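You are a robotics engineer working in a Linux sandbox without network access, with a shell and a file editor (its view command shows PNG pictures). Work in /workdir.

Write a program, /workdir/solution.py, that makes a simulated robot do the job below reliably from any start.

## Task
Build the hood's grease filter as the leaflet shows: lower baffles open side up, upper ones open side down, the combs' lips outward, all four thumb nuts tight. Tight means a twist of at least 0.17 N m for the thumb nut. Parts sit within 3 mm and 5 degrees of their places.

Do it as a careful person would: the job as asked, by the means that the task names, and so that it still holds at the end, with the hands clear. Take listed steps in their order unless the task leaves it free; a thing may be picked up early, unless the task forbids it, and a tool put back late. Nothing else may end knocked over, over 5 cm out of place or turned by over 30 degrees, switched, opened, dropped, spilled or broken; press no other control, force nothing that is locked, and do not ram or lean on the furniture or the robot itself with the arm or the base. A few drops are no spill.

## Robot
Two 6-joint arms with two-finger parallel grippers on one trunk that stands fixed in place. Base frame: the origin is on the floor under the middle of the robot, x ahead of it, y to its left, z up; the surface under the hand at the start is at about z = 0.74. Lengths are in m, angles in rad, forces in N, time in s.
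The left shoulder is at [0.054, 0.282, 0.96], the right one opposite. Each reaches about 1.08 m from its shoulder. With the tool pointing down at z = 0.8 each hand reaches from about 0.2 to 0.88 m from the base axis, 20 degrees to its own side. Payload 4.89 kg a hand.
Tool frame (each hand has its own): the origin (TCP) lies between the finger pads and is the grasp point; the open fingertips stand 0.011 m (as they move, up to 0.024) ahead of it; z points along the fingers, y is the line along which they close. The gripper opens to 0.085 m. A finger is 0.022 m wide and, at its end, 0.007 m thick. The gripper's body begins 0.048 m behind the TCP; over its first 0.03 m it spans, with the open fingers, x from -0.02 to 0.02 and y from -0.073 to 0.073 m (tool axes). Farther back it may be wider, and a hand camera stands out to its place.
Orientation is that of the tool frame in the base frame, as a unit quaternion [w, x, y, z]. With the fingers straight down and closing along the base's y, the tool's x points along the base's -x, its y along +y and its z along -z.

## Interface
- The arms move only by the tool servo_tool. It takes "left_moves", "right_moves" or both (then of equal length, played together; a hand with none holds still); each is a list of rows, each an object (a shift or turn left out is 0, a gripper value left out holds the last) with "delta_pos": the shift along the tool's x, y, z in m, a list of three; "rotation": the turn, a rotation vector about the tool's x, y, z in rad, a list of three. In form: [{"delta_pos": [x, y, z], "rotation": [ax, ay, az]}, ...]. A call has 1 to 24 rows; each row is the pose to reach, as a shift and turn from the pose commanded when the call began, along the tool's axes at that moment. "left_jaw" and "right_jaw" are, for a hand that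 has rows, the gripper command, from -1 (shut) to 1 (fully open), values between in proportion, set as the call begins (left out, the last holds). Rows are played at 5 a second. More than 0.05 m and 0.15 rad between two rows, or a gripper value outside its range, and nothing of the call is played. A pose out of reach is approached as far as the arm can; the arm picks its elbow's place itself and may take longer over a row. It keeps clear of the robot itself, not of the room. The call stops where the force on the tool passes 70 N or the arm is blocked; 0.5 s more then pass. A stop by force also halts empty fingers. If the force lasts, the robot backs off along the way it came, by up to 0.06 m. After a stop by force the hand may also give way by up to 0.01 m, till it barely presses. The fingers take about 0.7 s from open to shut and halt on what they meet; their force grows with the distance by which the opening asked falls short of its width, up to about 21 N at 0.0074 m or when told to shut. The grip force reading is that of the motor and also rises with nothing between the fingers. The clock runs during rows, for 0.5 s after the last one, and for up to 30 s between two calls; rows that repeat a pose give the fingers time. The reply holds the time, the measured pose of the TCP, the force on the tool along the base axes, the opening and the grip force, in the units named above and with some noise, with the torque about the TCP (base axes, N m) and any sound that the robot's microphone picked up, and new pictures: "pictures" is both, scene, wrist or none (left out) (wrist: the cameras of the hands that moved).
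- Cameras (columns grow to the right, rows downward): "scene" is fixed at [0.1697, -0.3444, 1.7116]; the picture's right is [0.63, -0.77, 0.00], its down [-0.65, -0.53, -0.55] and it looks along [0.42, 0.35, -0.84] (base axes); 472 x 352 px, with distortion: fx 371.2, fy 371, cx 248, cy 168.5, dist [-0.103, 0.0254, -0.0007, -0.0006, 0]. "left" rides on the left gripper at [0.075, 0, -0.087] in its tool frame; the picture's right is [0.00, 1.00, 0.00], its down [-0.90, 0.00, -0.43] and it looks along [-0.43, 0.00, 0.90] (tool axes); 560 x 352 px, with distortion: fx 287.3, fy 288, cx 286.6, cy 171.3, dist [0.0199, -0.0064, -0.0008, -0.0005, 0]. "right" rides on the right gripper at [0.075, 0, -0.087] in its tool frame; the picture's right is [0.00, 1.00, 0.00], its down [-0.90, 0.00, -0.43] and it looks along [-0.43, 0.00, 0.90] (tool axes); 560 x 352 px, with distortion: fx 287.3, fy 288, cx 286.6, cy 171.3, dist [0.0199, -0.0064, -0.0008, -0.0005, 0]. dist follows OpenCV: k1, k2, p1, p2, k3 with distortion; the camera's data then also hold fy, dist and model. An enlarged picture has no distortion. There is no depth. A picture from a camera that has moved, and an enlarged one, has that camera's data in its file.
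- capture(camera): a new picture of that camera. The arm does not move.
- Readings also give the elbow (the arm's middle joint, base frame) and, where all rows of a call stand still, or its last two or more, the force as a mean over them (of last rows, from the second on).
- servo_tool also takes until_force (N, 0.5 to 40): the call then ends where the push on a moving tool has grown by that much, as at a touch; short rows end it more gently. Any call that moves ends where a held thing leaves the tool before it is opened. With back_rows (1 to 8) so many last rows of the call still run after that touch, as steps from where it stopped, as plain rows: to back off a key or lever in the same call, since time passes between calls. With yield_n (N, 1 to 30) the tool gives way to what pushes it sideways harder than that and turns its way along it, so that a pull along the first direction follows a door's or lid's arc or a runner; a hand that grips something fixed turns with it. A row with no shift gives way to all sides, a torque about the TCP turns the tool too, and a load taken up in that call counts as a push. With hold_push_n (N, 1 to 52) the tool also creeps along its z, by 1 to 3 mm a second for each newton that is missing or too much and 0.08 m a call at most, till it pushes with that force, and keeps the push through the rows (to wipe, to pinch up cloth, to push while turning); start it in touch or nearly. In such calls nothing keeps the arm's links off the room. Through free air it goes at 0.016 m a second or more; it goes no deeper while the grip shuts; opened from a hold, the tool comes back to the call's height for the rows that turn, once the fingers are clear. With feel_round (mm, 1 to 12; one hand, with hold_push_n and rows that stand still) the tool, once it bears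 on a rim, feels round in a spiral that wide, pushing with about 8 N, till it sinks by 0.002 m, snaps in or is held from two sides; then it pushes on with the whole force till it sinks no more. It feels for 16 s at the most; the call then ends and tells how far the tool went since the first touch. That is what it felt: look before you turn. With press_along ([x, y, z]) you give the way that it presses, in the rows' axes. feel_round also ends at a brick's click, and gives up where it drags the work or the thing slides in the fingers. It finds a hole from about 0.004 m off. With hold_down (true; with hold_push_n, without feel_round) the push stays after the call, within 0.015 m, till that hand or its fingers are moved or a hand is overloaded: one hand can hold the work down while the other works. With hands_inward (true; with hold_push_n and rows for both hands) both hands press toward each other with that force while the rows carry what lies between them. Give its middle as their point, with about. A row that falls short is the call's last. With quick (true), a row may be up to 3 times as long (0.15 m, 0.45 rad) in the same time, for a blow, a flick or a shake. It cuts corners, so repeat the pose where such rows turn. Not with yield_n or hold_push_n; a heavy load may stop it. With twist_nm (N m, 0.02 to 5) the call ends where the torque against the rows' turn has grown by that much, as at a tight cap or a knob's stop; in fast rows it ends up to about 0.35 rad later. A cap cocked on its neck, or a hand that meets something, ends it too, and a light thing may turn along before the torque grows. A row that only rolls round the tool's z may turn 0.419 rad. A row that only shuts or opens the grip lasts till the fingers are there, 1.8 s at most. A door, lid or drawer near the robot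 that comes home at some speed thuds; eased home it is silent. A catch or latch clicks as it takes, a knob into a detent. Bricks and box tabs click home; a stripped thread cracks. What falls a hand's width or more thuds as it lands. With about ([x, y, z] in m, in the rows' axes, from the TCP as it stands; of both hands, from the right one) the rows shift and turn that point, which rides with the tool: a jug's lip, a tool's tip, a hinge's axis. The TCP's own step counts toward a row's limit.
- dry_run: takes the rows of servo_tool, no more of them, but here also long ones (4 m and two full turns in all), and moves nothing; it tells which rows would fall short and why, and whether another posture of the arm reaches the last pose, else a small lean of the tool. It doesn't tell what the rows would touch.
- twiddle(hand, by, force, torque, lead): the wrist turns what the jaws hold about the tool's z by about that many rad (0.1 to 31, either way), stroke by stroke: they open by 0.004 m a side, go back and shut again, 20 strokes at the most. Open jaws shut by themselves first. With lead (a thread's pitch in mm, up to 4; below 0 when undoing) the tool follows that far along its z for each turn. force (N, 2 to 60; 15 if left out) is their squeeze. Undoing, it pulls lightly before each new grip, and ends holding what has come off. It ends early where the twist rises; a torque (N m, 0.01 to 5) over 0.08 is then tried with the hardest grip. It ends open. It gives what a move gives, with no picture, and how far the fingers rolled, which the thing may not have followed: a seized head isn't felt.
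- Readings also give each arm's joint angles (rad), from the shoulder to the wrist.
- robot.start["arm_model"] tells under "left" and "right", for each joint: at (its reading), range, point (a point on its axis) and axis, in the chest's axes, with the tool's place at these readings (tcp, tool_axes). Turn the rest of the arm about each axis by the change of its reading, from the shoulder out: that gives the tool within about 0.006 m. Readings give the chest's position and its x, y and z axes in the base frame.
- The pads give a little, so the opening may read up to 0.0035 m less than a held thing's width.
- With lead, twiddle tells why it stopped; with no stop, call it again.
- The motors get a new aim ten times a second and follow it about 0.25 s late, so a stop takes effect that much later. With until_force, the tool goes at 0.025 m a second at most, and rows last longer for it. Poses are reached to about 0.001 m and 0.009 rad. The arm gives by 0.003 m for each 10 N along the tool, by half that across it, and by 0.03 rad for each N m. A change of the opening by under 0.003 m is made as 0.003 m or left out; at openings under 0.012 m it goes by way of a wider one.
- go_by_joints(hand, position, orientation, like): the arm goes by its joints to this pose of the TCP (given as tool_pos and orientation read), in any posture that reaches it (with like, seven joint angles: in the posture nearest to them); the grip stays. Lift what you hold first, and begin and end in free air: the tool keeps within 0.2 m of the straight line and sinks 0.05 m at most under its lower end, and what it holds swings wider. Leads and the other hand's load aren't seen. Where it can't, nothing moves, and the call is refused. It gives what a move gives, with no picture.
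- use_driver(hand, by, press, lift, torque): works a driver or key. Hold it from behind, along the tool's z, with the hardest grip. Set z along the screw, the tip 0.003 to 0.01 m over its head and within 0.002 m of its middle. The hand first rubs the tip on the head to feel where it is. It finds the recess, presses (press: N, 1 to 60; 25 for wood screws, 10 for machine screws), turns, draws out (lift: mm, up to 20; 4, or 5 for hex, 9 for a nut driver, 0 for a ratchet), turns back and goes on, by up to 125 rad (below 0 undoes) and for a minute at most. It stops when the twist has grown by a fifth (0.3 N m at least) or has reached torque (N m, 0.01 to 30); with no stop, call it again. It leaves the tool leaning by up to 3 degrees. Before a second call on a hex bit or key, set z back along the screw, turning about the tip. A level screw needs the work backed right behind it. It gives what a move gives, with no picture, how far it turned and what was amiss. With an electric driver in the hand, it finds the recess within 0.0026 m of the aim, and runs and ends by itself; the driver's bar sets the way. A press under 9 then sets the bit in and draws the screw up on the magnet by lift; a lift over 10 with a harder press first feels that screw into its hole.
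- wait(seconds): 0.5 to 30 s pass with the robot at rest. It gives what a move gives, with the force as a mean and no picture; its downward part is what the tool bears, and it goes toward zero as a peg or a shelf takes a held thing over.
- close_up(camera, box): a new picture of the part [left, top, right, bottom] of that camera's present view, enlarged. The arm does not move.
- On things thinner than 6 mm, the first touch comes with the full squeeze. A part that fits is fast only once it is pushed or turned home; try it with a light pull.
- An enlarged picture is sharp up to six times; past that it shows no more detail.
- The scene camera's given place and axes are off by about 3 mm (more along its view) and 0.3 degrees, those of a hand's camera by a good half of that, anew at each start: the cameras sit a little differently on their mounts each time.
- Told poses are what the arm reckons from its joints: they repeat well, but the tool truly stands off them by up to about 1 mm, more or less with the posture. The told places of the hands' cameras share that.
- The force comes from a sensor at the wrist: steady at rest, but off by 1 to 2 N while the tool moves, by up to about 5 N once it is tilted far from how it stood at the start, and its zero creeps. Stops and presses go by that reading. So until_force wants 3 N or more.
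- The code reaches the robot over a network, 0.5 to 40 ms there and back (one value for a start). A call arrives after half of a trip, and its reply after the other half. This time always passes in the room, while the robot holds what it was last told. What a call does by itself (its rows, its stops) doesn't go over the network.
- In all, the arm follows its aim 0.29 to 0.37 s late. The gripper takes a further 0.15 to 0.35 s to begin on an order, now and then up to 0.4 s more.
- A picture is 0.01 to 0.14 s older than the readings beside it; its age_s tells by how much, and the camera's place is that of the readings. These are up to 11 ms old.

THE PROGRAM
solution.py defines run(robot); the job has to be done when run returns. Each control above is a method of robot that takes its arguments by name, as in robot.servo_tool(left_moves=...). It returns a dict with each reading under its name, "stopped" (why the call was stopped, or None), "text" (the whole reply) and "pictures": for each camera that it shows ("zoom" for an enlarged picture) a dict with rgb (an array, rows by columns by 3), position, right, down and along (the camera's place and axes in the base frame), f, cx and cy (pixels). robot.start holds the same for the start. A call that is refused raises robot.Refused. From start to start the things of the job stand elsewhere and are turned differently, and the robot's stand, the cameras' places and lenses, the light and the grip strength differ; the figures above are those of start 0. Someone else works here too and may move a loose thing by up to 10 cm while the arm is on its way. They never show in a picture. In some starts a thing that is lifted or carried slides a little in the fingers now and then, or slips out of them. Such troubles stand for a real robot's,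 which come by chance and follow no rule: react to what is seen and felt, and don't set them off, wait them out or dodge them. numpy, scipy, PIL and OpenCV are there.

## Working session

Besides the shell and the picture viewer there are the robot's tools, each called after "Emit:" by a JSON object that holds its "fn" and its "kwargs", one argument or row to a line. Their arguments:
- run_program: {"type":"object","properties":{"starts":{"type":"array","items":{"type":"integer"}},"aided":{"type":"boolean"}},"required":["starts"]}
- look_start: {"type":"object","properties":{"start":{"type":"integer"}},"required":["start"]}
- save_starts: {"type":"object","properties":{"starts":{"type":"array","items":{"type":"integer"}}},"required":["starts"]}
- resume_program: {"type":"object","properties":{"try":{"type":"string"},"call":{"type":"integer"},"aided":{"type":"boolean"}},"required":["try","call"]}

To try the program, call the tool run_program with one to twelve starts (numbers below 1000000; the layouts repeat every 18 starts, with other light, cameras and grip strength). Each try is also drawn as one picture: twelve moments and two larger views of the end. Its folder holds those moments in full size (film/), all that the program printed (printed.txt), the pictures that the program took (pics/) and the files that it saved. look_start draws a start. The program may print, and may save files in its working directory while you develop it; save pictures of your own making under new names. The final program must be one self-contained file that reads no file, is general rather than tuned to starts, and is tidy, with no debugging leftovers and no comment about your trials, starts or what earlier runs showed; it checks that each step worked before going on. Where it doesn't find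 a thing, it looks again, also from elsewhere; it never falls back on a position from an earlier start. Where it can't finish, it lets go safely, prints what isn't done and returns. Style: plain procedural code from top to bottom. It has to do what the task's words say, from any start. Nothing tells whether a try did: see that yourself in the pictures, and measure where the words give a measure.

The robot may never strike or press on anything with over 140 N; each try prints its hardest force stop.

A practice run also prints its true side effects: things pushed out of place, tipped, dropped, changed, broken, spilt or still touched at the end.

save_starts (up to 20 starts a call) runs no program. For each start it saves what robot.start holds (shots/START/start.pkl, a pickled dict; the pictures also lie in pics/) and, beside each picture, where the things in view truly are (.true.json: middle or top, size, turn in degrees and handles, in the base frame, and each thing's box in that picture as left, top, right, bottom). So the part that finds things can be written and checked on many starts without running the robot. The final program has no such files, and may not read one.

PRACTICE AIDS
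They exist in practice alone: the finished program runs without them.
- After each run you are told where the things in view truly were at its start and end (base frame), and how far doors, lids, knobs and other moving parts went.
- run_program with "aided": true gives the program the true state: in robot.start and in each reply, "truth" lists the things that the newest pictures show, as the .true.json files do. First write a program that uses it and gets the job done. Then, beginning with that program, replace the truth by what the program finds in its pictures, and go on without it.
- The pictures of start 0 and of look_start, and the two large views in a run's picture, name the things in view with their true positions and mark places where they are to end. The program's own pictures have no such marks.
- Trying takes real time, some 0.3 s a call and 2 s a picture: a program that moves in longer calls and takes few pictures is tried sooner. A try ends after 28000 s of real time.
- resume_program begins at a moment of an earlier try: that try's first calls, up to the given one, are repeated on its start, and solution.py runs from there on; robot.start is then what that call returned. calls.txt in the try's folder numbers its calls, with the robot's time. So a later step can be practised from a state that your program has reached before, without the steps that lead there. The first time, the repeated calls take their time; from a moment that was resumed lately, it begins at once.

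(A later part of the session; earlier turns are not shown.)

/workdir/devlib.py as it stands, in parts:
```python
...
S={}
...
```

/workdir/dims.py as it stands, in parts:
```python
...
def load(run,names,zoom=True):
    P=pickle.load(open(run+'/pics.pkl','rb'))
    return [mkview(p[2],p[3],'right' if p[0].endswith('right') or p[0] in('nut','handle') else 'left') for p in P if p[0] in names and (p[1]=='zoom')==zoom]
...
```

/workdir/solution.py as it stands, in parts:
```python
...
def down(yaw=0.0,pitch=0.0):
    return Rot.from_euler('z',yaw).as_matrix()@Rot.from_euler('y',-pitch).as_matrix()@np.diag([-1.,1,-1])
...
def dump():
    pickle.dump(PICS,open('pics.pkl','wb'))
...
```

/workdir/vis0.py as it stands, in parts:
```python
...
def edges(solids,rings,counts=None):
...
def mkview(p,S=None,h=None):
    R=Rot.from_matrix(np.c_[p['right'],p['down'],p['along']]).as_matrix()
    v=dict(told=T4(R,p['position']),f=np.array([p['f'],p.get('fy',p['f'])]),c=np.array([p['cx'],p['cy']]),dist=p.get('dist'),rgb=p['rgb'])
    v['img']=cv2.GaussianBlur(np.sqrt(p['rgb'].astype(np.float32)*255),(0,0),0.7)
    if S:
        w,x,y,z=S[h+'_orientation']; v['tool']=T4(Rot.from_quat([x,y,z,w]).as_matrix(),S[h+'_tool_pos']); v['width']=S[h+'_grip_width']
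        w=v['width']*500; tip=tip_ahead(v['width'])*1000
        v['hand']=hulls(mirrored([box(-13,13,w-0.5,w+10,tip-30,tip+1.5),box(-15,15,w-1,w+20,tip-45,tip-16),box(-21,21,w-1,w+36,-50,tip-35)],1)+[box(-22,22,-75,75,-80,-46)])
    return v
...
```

```bash
mkdir -p /workdir/src; cd /workdir/src; cat > a_shapes.py <<'E'
"""Build the grease filter: lower baffles, combs, upper baffles, rails, handles, thumb nuts.

Parts are spotted by colour in the hand cameras and then located by fitting their edges.
Poses are 4x4 matrices. A part's x runs along its length and its z up from its underside.
Shapes are written in mm; everything else is in m, rad and N.
"""
import cv2
import numpy as np
from numpy.linalg import inv, norm
from scipy.spatial import ConvexHull
from scipy.spatial.transform import Rotation

TABLE = 0.74
OTHER = {"left": "right", "right": "left"}


# ---------------------------------------------------------------- poses

def rigid(rotation, position):
    pose = np.eye(4)
    pose[:3, :3], pose[:3, 3] = rotation, position
    return pose


def shift(x=0.0, y=0.0, z=0.0, roll=0.0, pitch=0.0, yaw=0.0):
    return rigid(Rotation.from_euler("xyz", [roll, pitch, yaw]).as_matrix(), [x, y, z])


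def apply(pose, points):
    return np.asarray(points) @ pose[:3, :3].T + pose[:3, 3]


def as_vector(pose):
    return np.r_[pose[:3, 3], Rotation.from_matrix(pose[:3, :3]).as_rotvec()]


def as_pose(vector):
    return rigid(Rotation.from_rotvec(vector[3:]).as_matrix(), vector[:3])


def heading(pose):
    return np.arctan2(pose[1, 0], pose[0, 0])


def level(pose):
    return shift(*pose[:3, 3], yaw=heading(pose))


# The tool pointing down, with its camera on the -x side. Poses of a hand are given without it.
DOWN = shift(pitch=np.pi)
HALF_TURN = shift(yaw=np.pi)


def tip_depth(opening):
    """How far the fingertips stand ahead of the TCP; the fingers swing on parallel links."""
    return np.sqrt(0.0575 ** 2 - (opening / 2 - 0.0055) ** 2) - 0.033


# ---------------------------------------------------------------- shapes

def prism(outline, low, high, axis):
    return np.array([np.insert(np.array(outline, float), axis, end, axis=1) for end in (low, high)]) / 1000


def box(x0, x1, y0, y1, z0, z1):
    return prism([(x0, y0), (x1, y0), (x1, y1), (x0, y1)], z0, z1, 2)


def tooth(x, y0, y1, foot, top):
    return prism([(x - 7, foot), (x + 7, foot), (x + 7, top - 4.5), (x + 4.3, top), (x - 4.3, top),
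                  (x - 7, top - 4.5)], y0, y1, 1)


def mirrored(solids, axis):
    return solids + [solid * np.where(np.arange(3) == axis, -1, 1) for solid in solids]


def column(x, y, radius, low, high):
    turn = np.arange(6) * np.pi / 3
    return prism(np.c_[x + radius * np.cos(turn), y + radius * np.sin(turn)], low, high, 2)


def faces_of(solids):
    """Each convex solid as eight planes; a point is inside where it lies behind all of them."""
    faces = np.tile([0.0, 0.0, 0.0, -1.0], (len(solids), 8, 1))
    for planes, solid in zip(faces, solids):
        found = np.unique(ConvexHull(solid.reshape(-1, 3)).equations.round(6), axis=0)
        planes[:len(found)] = found
    return faces


def heights_over(faces, points):
    return points @ faces[..., :3].transpose(0, 2, 1) + faces[:, None, :, 3]


def shape_of(solids, rings=(), posts=()):
    """Points along the edges of the solids, round level rings, and up the outlines of round posts."""
    points, ways = [np.zeros((0, 3))], [np.zeros((0, 3))]
    for low, high in solids:
        for i in range(len(low)):
            for a, b in ((low[i], low[i - 1]), (high[i], high[i - 1]), (low[i], high[i])):
                length = norm(b - a)
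                count = int(length / (0.0019 if length < 0.04 else 0.005))
                points.append(a + np.outer((np.arange(count) + 0.5) / max(count, 1), b - a))
                ways.append(np.tile((b - a) / length, (count, 1)))
    points, ways = np.vstack(points), np.vstack(ways)
    faces = faces_of(list(solids) + [column(*post) for post in posts])
    across = np.cross(ways, [0.31, 0.53, 0.79])
    across /= norm(across, axis=1)[:, None]
    buried = np.zeros(len(points), int)
    for turn in np.arange(16) * np.pi / 8:
        near = points + 0.0002 * (np.cos(turn) * across + np.sin(turn) * np.cross(ways, across))
        buried += (heights_over(faces, near) < 0).all(2).any(0)
    true_edge = (buried != 8) & (buried != 16)
    rows = [np.c_[points, ways, np.zeros(len(points))][true_edge]]
    for x, y, radius, z in rings:
        turn = np.linspace(0, 2 * np.pi, 24 if radius < 6 else 45, endpoint=False)
        rows.append([((x + radius * np.cos(t)) / 1000, (y + radius * np.sin(t)) / 1000, z / 1000,
                      -np.sin(t), np.cos(t), 0, 0) for t in turn])
    for x, y, radius, low, high in posts:
        rows.append([(x / 1000, y / 1000, z / 1000, 0, 0, 1, side * radius / 1000)
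                     for z in np.arange(low + 1, high, 2) for side in (-1, 1)])
    rows = np.vstack(rows)
    return {"points": rows[:, :3], "ways": rows[:, 3:6], "bulge": rows[:, 6], "faces": faces}


STUDS = [(122, 78), (-122, -78), (122, -78), (-122, 78)]
FRAME_SIDE = ([box(-136, 136, 66.3, 89, 0, 2.5),
               prism([(89, 0), (92.5, 0), (92.5, 17.8), (90.7, 17.8), (89, 12.5)], -136, 136, 0)]
              + [tooth(x, 72, 89, 2.5, 11) for x in range(-115, 116, 46)]
              + mirrored([box(116, 133, 68, 89, 2.5, 18.5)], 0))
FRAME_END = [box(110, 133, -66.3, 66.3, 0, 2.5), box(133, 136, -89, 89, 0, 17)]
BAFFLE_WALLS = mirrored([box(-88, 88, 13.5, 15, 0, 16)], 1)
SHAPES = {
    "frame": shape_of(mirrored(FRAME_SIDE, 1) + mirrored(FRAME_END, 0),
                      [(x, y, 2.05, 61) for x, y in STUDS], [(x, y, 3, 18.5, 59) for x, y in STUDS]),
    "lower baffle": shape_of([box(-88, 88, -13.5, 13.5, 0, 1.5)] + BAFFLE_WALLS),
    "upper baffle": shape_of([box(-88, 88, -13.5, 13.5, 14.5, 16)] + BAFFLE_WALLS),
    "comb": shape_of([box(-133, 133, -11, 11, 0, 4),
                      prism([(11, 0), (14.6, 0), (14.6, 14.8), (12.8, 14.8), (11, 9)], -133, 133, 0)]
                     + [tooth(x, -11, 11, 4, 12.2) for x in range(-92, 93, 46)]
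                     + mirrored([box(107.3, 115, -11, 11, 4, 20), box(129.2, 133, -11, 11, 4, 20)], 0),
                     [(x, 0, 4, 4) for x in (-122, 122)]),
    "rail": shape_of([box(-134, 134, -11, 11, 0, 8)], [(x, 0, 4, 8) for x in (-122, 122)]),
    "handle": shape_of([box(-89, 89, -11, 11, 0, 3.8),
                        prism([(-7, 26), (7, 26), (7, 36.2), (5.2, 38), (-5.2, 38), (-7, 36.2)], -39.5, 39.5, 0)],
                       [(x, 0, 4, 3.8) for x in (-78, 78)], [(x, 0, 4, 3.8, 26) for x in (-28, 28)]),
    "nut": shape_of([], [(0, 0, 3.3, 16), (0, 0, 12.1, 16), (0, 0, 12.1, 0)], [(0, 0, 12.4, 0, 16)]),
}
E
cat > b_vision.py <<'E'


# ---------------------------------------------------------------- pictures

def gripper_faces(opening):
    """A generous hull of the gripper in the tool's frame, for what it hides from its camera."""
    w, tip = opening * 500, tip_depth(opening) * 1000
    finger = [box(-13, 13, w - 0.5, w + 10, tip - 30, tip + 1.5), box(-15, 15, w - 1, w + 20, tip - 45, tip - 16),
              box(-21, 21, w - 1, w + 36, -50, tip - 35)]
    return faces_of(mirrored(finger, 1) + [box(-22, 22, -75, 75, -80, -46)])


def view_of(picture, mount, hand_pose, opening):
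    axes = Rotation.from_matrix(np.c_[picture["right"], picture["down"], picture["along"]]).as_matrix()
    told = rigid(axes, picture["position"])
    rgb = picture["rgb"].astype(np.float32)
    return {"told": told, "camera": told @ mount, "rgb": rgb, "dist": picture.get("dist"),
            "focal": np.array([picture["f"], picture.get("fy", picture["f"])]),
            "centre": np.array([picture["cx"], picture["cy"]]),
            "tone": cv2.GaussianBlur(np.sqrt(rgb * 255), (0, 0), 0.7), "fields": {},
            "hand": hand_pose, "gripper": gripper_faces(opening)}


def pixels(view, points):
    """Where points, given in the camera's frame, lie in the picture."""
    depth = np.maximum(points[..., 2], 0.001)
    x, y = points[..., 0] / depth, points[..., 1] / depth
    if view["dist"] is not None:
        k1, k2, p1, p2 = view["dist"][:4]
        r = np.minimum(x * x + y * y, 2.5)
        gain = 1 + k1 * r + k2 * r * r
        x, y = (x * gain + 2 * p1 * x * y + p2 * (r + 2 * x * x), y * gain + p1 * (r + 2 * y * y) + 2 * p2 * x * y)
    return np.stack([x, y], -1) * view["focal"] + view["centre"]


def sample(image, where):
    where = where.astype(np.float32)
    return cv2.remap(image, where[..., 0], where[..., 1], cv2.INTER_LINEAR)


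def hidden(faces, pose, points, eye, margin):
    """Which points the solids at this pose, grown by the margin, hide from the eye."""
    back = inv(pose)
    near = heights_over(faces, apply(back, points)) - margin
    far = heights_over(faces, apply(back, eye[None])) - margin
    with np.errstate(divide="ignore", invalid="ignore"):
        crossing = near / (near - far)
    enter = np.where((near > 0) & (far <= 0), crossing, 0).max(2)
    leave = np.where((near <= 0) & (far > 0), crossing, 1).min(2)
    return ((enter < leave) & ~((near > 0) & (far > 0)).any(2)).any(0)


def in_sight(view, points):
    uv = pixels(view, apply(inv(view["camera"]), points))
    inside = ((uv > 4) & (uv < np.array(view["rgb"].shape[1::-1]) - 5)).all(1)
    inside[inside] = ~hidden(view["gripper"], view["hand"] @ DOWN, points[inside], view["camera"][:3, 3], 0)
    return inside


# ---------------------------------------------------------------- spotting by colour

GRID = 0.002
# For each kind: its colour, the height at which that shows, and the half length and width of the patch.
PATCHES = {
    "frame": ("grey", 0.010, 0.136, 0.0925),
    "lower baffle": ("metal", 0.013, 0.088, 0.015),
    "upper baffle": ("metal", 0.022, 0.088, 0.015),
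    "comb": ("black", 0.027, 0.133, 0.013),
    "rail": ("metal", 0.023, 0.134, 0.011),
    "handle": ("red", 0.041, 0.040, 0.008),
    "nut": ("brass", 0.021, 0.012, 0.012),
}


def ramp(value, zero, one):
    return np.clip((value - zero) / (one - zero), 0, 1)


def colour_map(view, colour):
    """How much each pixel has this colour, judged against the wood of the bench in the same picture."""
    red, green, blue = np.moveaxis(np.log(cv2.GaussianBlur(view["rgb"], (0, 0), 0.8) + 12), 2, 0)
    warmth = red - blue
    wood = (warmth > 0.12) & (warmth < 0.9) & (green > np.log(90))
    wood_light = np.median(green[wood]) if wood.any() else np.log(170)
    grey = ramp(warmth, 0.26, 0.12)
    dark = ramp(green - wood_light, -0.5, -0.8)
    if colour == "grey":
        return grey
    if colour == "metal":
        return grey * (1 - dark)
    if colour == "black":
        return ramp(warmth, 0.45, 0.25) * dark
    if colour == "red":
        return ramp(red - green, 0.35, 0.6) * ramp(green - blue, 0.4, 0.2)
    return ramp(green - blue, 0.5, 0.75) * ramp(red - green, 0.55, 0.4)


def plan_view(views, colour, height, middle, size):
    """The colour's map as seen from straight above, and how well each cell of it is seen."""
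    steps = (np.arange(size) - (size - 1) / 2) * GRID
    cells = np.stack(np.broadcast_arrays(middle[0] + steps[None], middle[1] + steps[:, None], TABLE + height), -1)
    total, weights = np.zeros((2, size, size), np.float32)
    for view in views:
        coarse = cells[1::3, 1::3]
        seen = in_sight(view, coarse.reshape(-1, 3)).reshape(coarse.shape[:2]).astype(np.float32)
        seen = cv2.resize(cv2.erode(seen, np.ones((3, 3))), (size, size))
        ray = cells - view["camera"][:3, 3]
        weight = seen * (ray[..., 2] / norm(ray, axis=2)) ** 12
        total += weight * sample(colour_map(view, colour), pixels(view, apply(inv(view["camera"]), cells)))
        weights += weight
    return np.where(weights > 1e-6, total / (weights + 1e-9), 0.4).astype(np.float32), cells


def patch_mean(image, x, y, half_x, half_y):
    """At each cell, the image's mean over a rectangle whose middle lies at (x, y) from that cell."""
    mean = cv2.blur(image, (2 * round(half_x / GRID) + 1, 2 * round(half_y / GRID) + 1))
    return np.roll(mean, (-round(y / GRID), -round(x / GRID)), (0, 1))


def patch_score(image, kind):
    _, _, length, width = PATCHES[kind]
    if kind == "frame":
        bands = [patch_mean(image, 0, s * (width - 0.012), length, 0.010) for s in (-1, 1)]
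        bands += [patch_mean(image, s * (length - 0.012), 0, 0.010, width) for s in (-1, 1)]
    else:
        bands = [patch_mean(image, s * length * 2 / 3, 0, length / 3 - 0.001, width - 0.002) for s in (-1, 0, 1)]
    sides = [patch_mean(image, 0, s * (width + 0.005), length, 0.003) for s in (-1, 1)]
    ends = [patch_mean(image, s * (length + 0.007), 0, 0.005, width) for s in (-1, 1)]
    return (np.min(bands, 0) + np.mean(bands, 0)) / 2 - 0.4 * sum(sides) - 0.3 * sum(ends)


def spot(views, kind, middle, radius, count, taken=()):
    """Up to count rough poses of this kind near the middle, best first; the taken places are passed over."""
    colour, height, length, width = PATCHES[kind]
    size = 6 * int((radius + length + 0.03) / GRID / 3)
    image, cells = plan_view(views, colour, height, middle, size)
    best, best_turn = np.full((size, size), -1.0, np.float32), np.zeros((size, size))
    for degrees in range(0, 1 if kind == "nut" else 180, 3):
        turn = cv2.getRotationMatrix2D(((size - 1) / 2, (size - 1) / 2), degrees, 1)
        score = patch_score(cv2.warpAffine(image, turn, (size, size)), kind).astype(np.float32)
        score = cv2.warpAffine(score, turn, (size, size), flags=cv2.INTER_LINEAR | cv2.WARP_INVERSE_MAP)
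        best_turn[score > best] = np.radians(degrees)
        best = np.maximum(best, score)
    best[norm(cells[..., :2] - middle[:2], axis=2) > radius] = -1
    for pose, half_x, half_y in taken:
        best[(np.abs(apply(inv(level(pose)), cells)[..., :2]) < (half_x, half_y)).all(2)] = -1
    found = []
    while len(found) < count and best.max() > 0.25:
        cell = np.unravel_index(best.argmax(), best.shape)
        pose = shift(*cells[cell], yaw=best_turn[cell])
        found.append((float(best[cell]), pose))
        best[(np.abs(apply(inv(pose), cells)[..., :2]) < (length + 0.01, width + 0.01)).all(2)] = -1
    return found
E
cd /workdir; cat > t_spot.py <<'E'
import pickle,sys,json,time
exec(open('src/a_shapes.py').read()+open('src/b_vision.py').read())
np.set_printoptions(precision=3,suppress=True,linewidth=150)
def hand_pose(S,h):
    w,x,y,z=S[h+'_orientation']; return rigid(Rotation.from_quat([x,y,z,w]).as_matrix(),S[h+'_tool_pos'])@DOWN
def truth(s):
    T={}
    for c in ['scene','left','right']:
        for t in json.load(open(f'shots/{s%18}/pics/000_{c}.true.json'))['things']:
            k={'grease filter frame':'frame','spacer comb':'comb','clamp rail':'rail','filter handle':'handle','thumb nut':'nut'}.get(t['name']) or ('upper baffle' if t['tilt']>90 else 'lower baffle')
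            T[(k,tuple(t['centre']))]=(k,np.array(t['centre']),np.radians(t['yaw']+(90 if 'baffle' in k else 0)),t['tilt'])
    return list(T.values())
def views(run,name):
    out=[]
    for p in pickle.load(open(run+'/pics.pkl','rb')):
        if p[0].startswith(name):
            h=p[0].split('_')[-1]; out.append(view_of(p[2],np.eye(4),hand_pose(p[3],h),p[3][h+'_grip_width'])); out[-1]['name']=p[0]
    return out
if __name__=='__main__':
  for run in sys.argv[1:]:
    s=int(run.split('start')[1]); vs=views(run,'survey'); T=truth(s); print(run)
    taken=[]
    for kind in PATCHES:
        if kind=='upper baffle': continue
        t0=time.time(); f=spot(vs,kind,np.array([0.62,0.13]),0.75,{'frame':2,'lower baffle':11,'nut':6}.get(kind,4),taken)
        if kind=='frame': taken=[(f[0][1],0.14,0.1)]
        line=f'{kind:13s}'
        for sc,p in f:
            c=[(norm(t[1][:2]-p[:2,3]),t) for t in T if t[0][-4:]==kind[-4:]]
            if c: 
                d,t=min(c,key=lambda a:a[0]); a=np.degrees((heading(p)-t[2]+np.pi/2)%np.pi-np.pi/2)
            line+=f' {sc:.2f}:'+(f'{d*1000:.0f}mm,{a:.0f}' if c and d<0.02 else f'X({p[0,3]:.2f},{p[1,3]:.2f})')
        print(line,f'{time.time()-t0:.1f}s')
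E
python3 t_spot.py runs/006_start*
```

```text
runs/006_start0
frame         0.61:1mm,0 0.54:X(0.67,-0.24) 4.3s
lower baffle  0.88:2mm,0 0.86:1mm,0 0.86:2mm,0 0.85:1mm,2 0.84:1mm,0 0.81:0mm,0 0.80:2mm,0 0.79:2mm,0 0.79:2mm,0 0.69:X(0.86,0.17) 0.67:X(0.81,0.17) 3.3s
comb          0.45:X(1.08,-0.34) 0.43:3mm,-0 0.39:2mm,0 0.36:X(0.79,-0.18) 3.4s
rail          0.91:0mm,0 0.87:0mm,0 0.49:X(0.85,0.47) 0.40:X(0.79,0.45) 3.1s
handle        0.84:1mm,0 0.74:1mm,0 2.5s
nut           0.45:X(0.67,-0.05) 1.4s
runs/006_start14
frame         0.68:1mm,0 0.52:X(0.72,-0.19) 3.2s
lower baffle  0.91:4mm,0 0.88:4mm,0 0.86:4mm,0 0.84:4mm,0 0.83:3mm,0 0.82:4mm,0 0.77:4mm,0 0.71:2mm,0 0.69:X(0.86,0.23) 0.65:X(0.86,0.13) 0.64:4mm,-2 3.1s
comb          0.42:X(0.84,-0.14) 0.41:6mm,-0 0.36:6mm,0 0.29:X(0.84,-0.29) 3.4s
rail          0.86:3mm,0 0.73:3mm,0 0.47:X(0.85,0.49) 0.44:X(0.91,0.49) 3.3s
handle        0.93:3mm,0 0.89:2mm,0 2.5s
nut           0.53:X(0.74,-0.01) 0.50:X(0.69,-0.01) 1.4s
runs/006_start2
frame         0.40:X(0.68,-0.29) 3.1s
lower baffle  0.86:4mm,0 0.84:3mm,0 0.83:3mm,0 0.70:1mm,-1 0.70:X(0.86,0.17) 0.62:2mm,-1 0.60:X(0.92,0.17) 0.55:X(0.86,0.08) 0.42:X(0.83,0.47) 0.39:X(0.99,-0.15) 0.38:2mm,0 2.7s
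comb          0.52:X(0.84,-0.19) 0.45:5mm,0 0.44:X(0.84,-0.33) 0.40:5mm,0 3.4s
rail          0.79:2mm,0 0.67:3mm,0 0.40:X(0.90,0.43) 0.34:X(0.71,0.49) 3.3s
handle        2.4s
nut           0.46:X(0.73,-0.06) 0.40:X(0.68,-0.05) 1.4s
runs/006_start3
frame         0.51:X(0.67,-0.29) 0.38:1mm,2 3.2s
lower baffle  0.90:2mm,0 0.90:2mm,0 0.77:1mm,0 0.72:2mm,-1 0.65:X(0.81,0.12) 0.60:X(0.86,0.13) 0.59:X(0.81,0.03) 0.49:X(0.86,0.03) 0.47:X(0.98,-0.07) 0.46:3mm,2 0.44:X(0.70,0.07) 2.9s
comb          0.49:3mm,-0 0.46:5mm,0 0.37:X(1.08,-0.39) 0.33:X(0.79,-0.24) 2.9s
rail          0.83:2mm,0 0.80:2mm,0 0.48:X(0.85,0.40) 0.44:X(0.80,0.40) 2.8s
handle        0.86:2mm,-2 2.4s
nut           0.45:X(0.69,-0.11) 0.40:X(0.65,-0.09) 1.4s
```

```bash
cd /workdir/src; cat > d_move.py <<'E'


# ---------------------------------------------------------------- moving

def noted(job, reply):
    job["now"].update(reply)
    return reply


def hand_pose(job, hand):
    w, x, y, z = job["now"][hand + "_orientation"]
    return rigid(Rotation.from_quat([x, y, z, w]).as_matrix(), job["now"][hand + "_tool_pos"]) @ DOWN


def opening(job, hand):
    return job["now"][hand + "_grip_width"]


def play(job, hand, poses, gap=None, **options):
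    """One call through these poses of the hand; returns why it stopped, if it did."""
    back = inv(hand_pose(job, hand) @ DOWN)
    steps = [as_vector(back @ pose @ DOWN).tolist() for pose in poses]
    options[hand + "_moves"] = [{"delta_pos": step[:3], "rotation": step[3:]} for step in steps]
    if gap is not None:
        options[hand + "_jaw"] = float(np.clip(gap / 0.0425 - 1, -1, 1))
    return noted(job, job["robot"].servo_tool(**options))["stopped"]


def line(start, end, step):
    """Poses from start to end. The wrist never turns through the backward heading, where its joint ends."""
    lean = inv(level(start)) @ start
    lean_change = as_vector(inv(lean) @ inv(level(end)) @ end)
    way, turn = end[:3, 3] - start[:3, 3], heading(end) - heading(start)
    count = max(1, int(np.ceil(max(norm(way) / step, (abs(turn) + norm(lean_change)) / 0.14))))
    return [shift(*(start[:3, 3] + part * way), yaw=heading(start) + part * turn) @ lean @ as_pose(part * lean_change)
            for part in np.arange(1, count + 1) / count]


def move(job, hand, *goals, step=0.04, gap=None, **options):
    """Move through the goals on straight lines and come to rest; returns why it stopped, if it did."""
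    poses = [hand_pose(job, hand)]
    for goal in goals:
        poses += line(poses[-1], goal, step)
    for first in range(1, len(poses), 21):
        rows = poses[first:first + 21]
        stopped = play(job, hand, rows + rows[-1:], gap, **options)
        if stopped:
            return stopped
    return None


def settle_at(job, hand, goal):
    """Work off the arm's small stopping error."""
    for _ in range(4):
        error = as_vector(inv(hand_pose(job, hand)) @ goal)
        if norm(error[:2]) < 0.0003 and abs(error[2]) < 0.0007 and norm(error[3:]) < 0.003:
            break
        move(job, hand, goal)


def take_view(job, hand, area=None):
    robot = job["robot"]
    reply = robot.close_up(camera=hand, box=[float(v) for v in area]) if area else robot.capture(camera=hand)
    picture = reply["pictures"]["zoom" if area else hand]
    return view_of(picture, job["mount"][hand], hand_pose(job, hand), opening(job, hand))


def camera_at(x, y, z, yaw=0.0, lean=0.0):
    """The pose of a hand that puts its camera here; lean tips the camera from the hand's way toward straight down."""
    return shift(x, y, z, pitch=lean, yaw=yaw) @ shift(0.075, 0, -0.087)
E
cd /workdir; cat > ex6.py <<'E'
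import pickle
PICS=[]
def shot(job,h,name,area=None,**kw):
    robot=job['robot']
    r=robot.close_up(camera=h,box=area) if area else robot.capture(camera=h)
    for c,p in r['pictures'].items(): PICS.append((name+'_'+h,c,p,{k:v for k,v in job['now'].items() if k not in('arm_model','pictures','truth')},kw))
    return r
def run(robot):
    job={'robot':robot,'now':dict(robot.start)}
    T=list(robot.start['truth'])
    def more(r):
        for t in r.get('truth',[]):
            if all(norm(np.array(t['centre'])-u['centre'])>0.01 for u in T): T.append(t)
    move(job,'right',shift(0.45,-0.5,1.08))
    for x,y in [(0.48,0.2),(0.48,0.58),(0.73,0.55),(0.73,0.2)]:
        move(job,'left',camera_at(x,y,1.16,0,0.2)); more(shot(job,'left','survey'))
    def looks(h):
      rng=np.random.default_rng(1)
      for t in list(T):
        c=np.array(t['centre'])
        k={'grease filter frame':'frame','spacer comb':'comb','clamp rail':'rail','filter handle':'handle','thumb nut':'nut'}.get(t['name']) or ('upper baffle' if t['tilt']>90 else 'lower baffle')
        if (h=='right')!=(k in('upper baffle','handle','nut')) or k=='frame': continue
        if k=='upper baffle' and rng.random()<0.4: continue
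        yaw=np.radians(t['yaw']+(90 if 'baffle' in k else 0)); yaw=(yaw+np.pi/2)%np.pi-np.pi/2
        if k in('comb','rail'): yaw=yaw%np.pi-np.pi
        if k=='nut': yaw=0
        p=shift(c[0],c[1],0.87,yaw=yaw)@shift(-0.04 if k in('comb','rail') else 0.0)
        if k in('comb','rail'): p[2,3]=0.90
        move(job,h,p); shot(job,h,'look',kind=k,truth=t)
        if k=='nut': shot(job,h,'lookz',[180,60,380,186],kind=k,truth=t)
    move(job,'left',shift(0.6,0.3,0.95)); looks('left')
    move(job,'left',shift(0.45,0.55,1.08))
    for x,y in [(0.48,-0.35),(0.68,-0.35),(0.66,-0.1),(0.48,-0.1)]:
        move(job,'right',camera_at(x,y,1.16,0,0.2)); more(shot(job,'right','survey'))
    fr=[t for t in T if 'frame' in t['name']][0]
    r0=[t for t in T if 'baffle' in t['name'] and t['tilt']>90]; r0=max(r0,key=lambda t:t['centre'][1])['centre']
    move(job,'right',camera_at(r0[0]-0.03,r0[1]+0.06,1.03,0,0.3)); more(shot(job,'right','nuts'))
    looks('right')
    pickle.dump(PICS,open('pics.pkl','wb')); pickle.dump(T,open('truth.pkl','wb'))
E
cat src/a_shapes.py src/b_vision.py src/d_move.py ex6.py > solution.py
```

```text
(no output)
```

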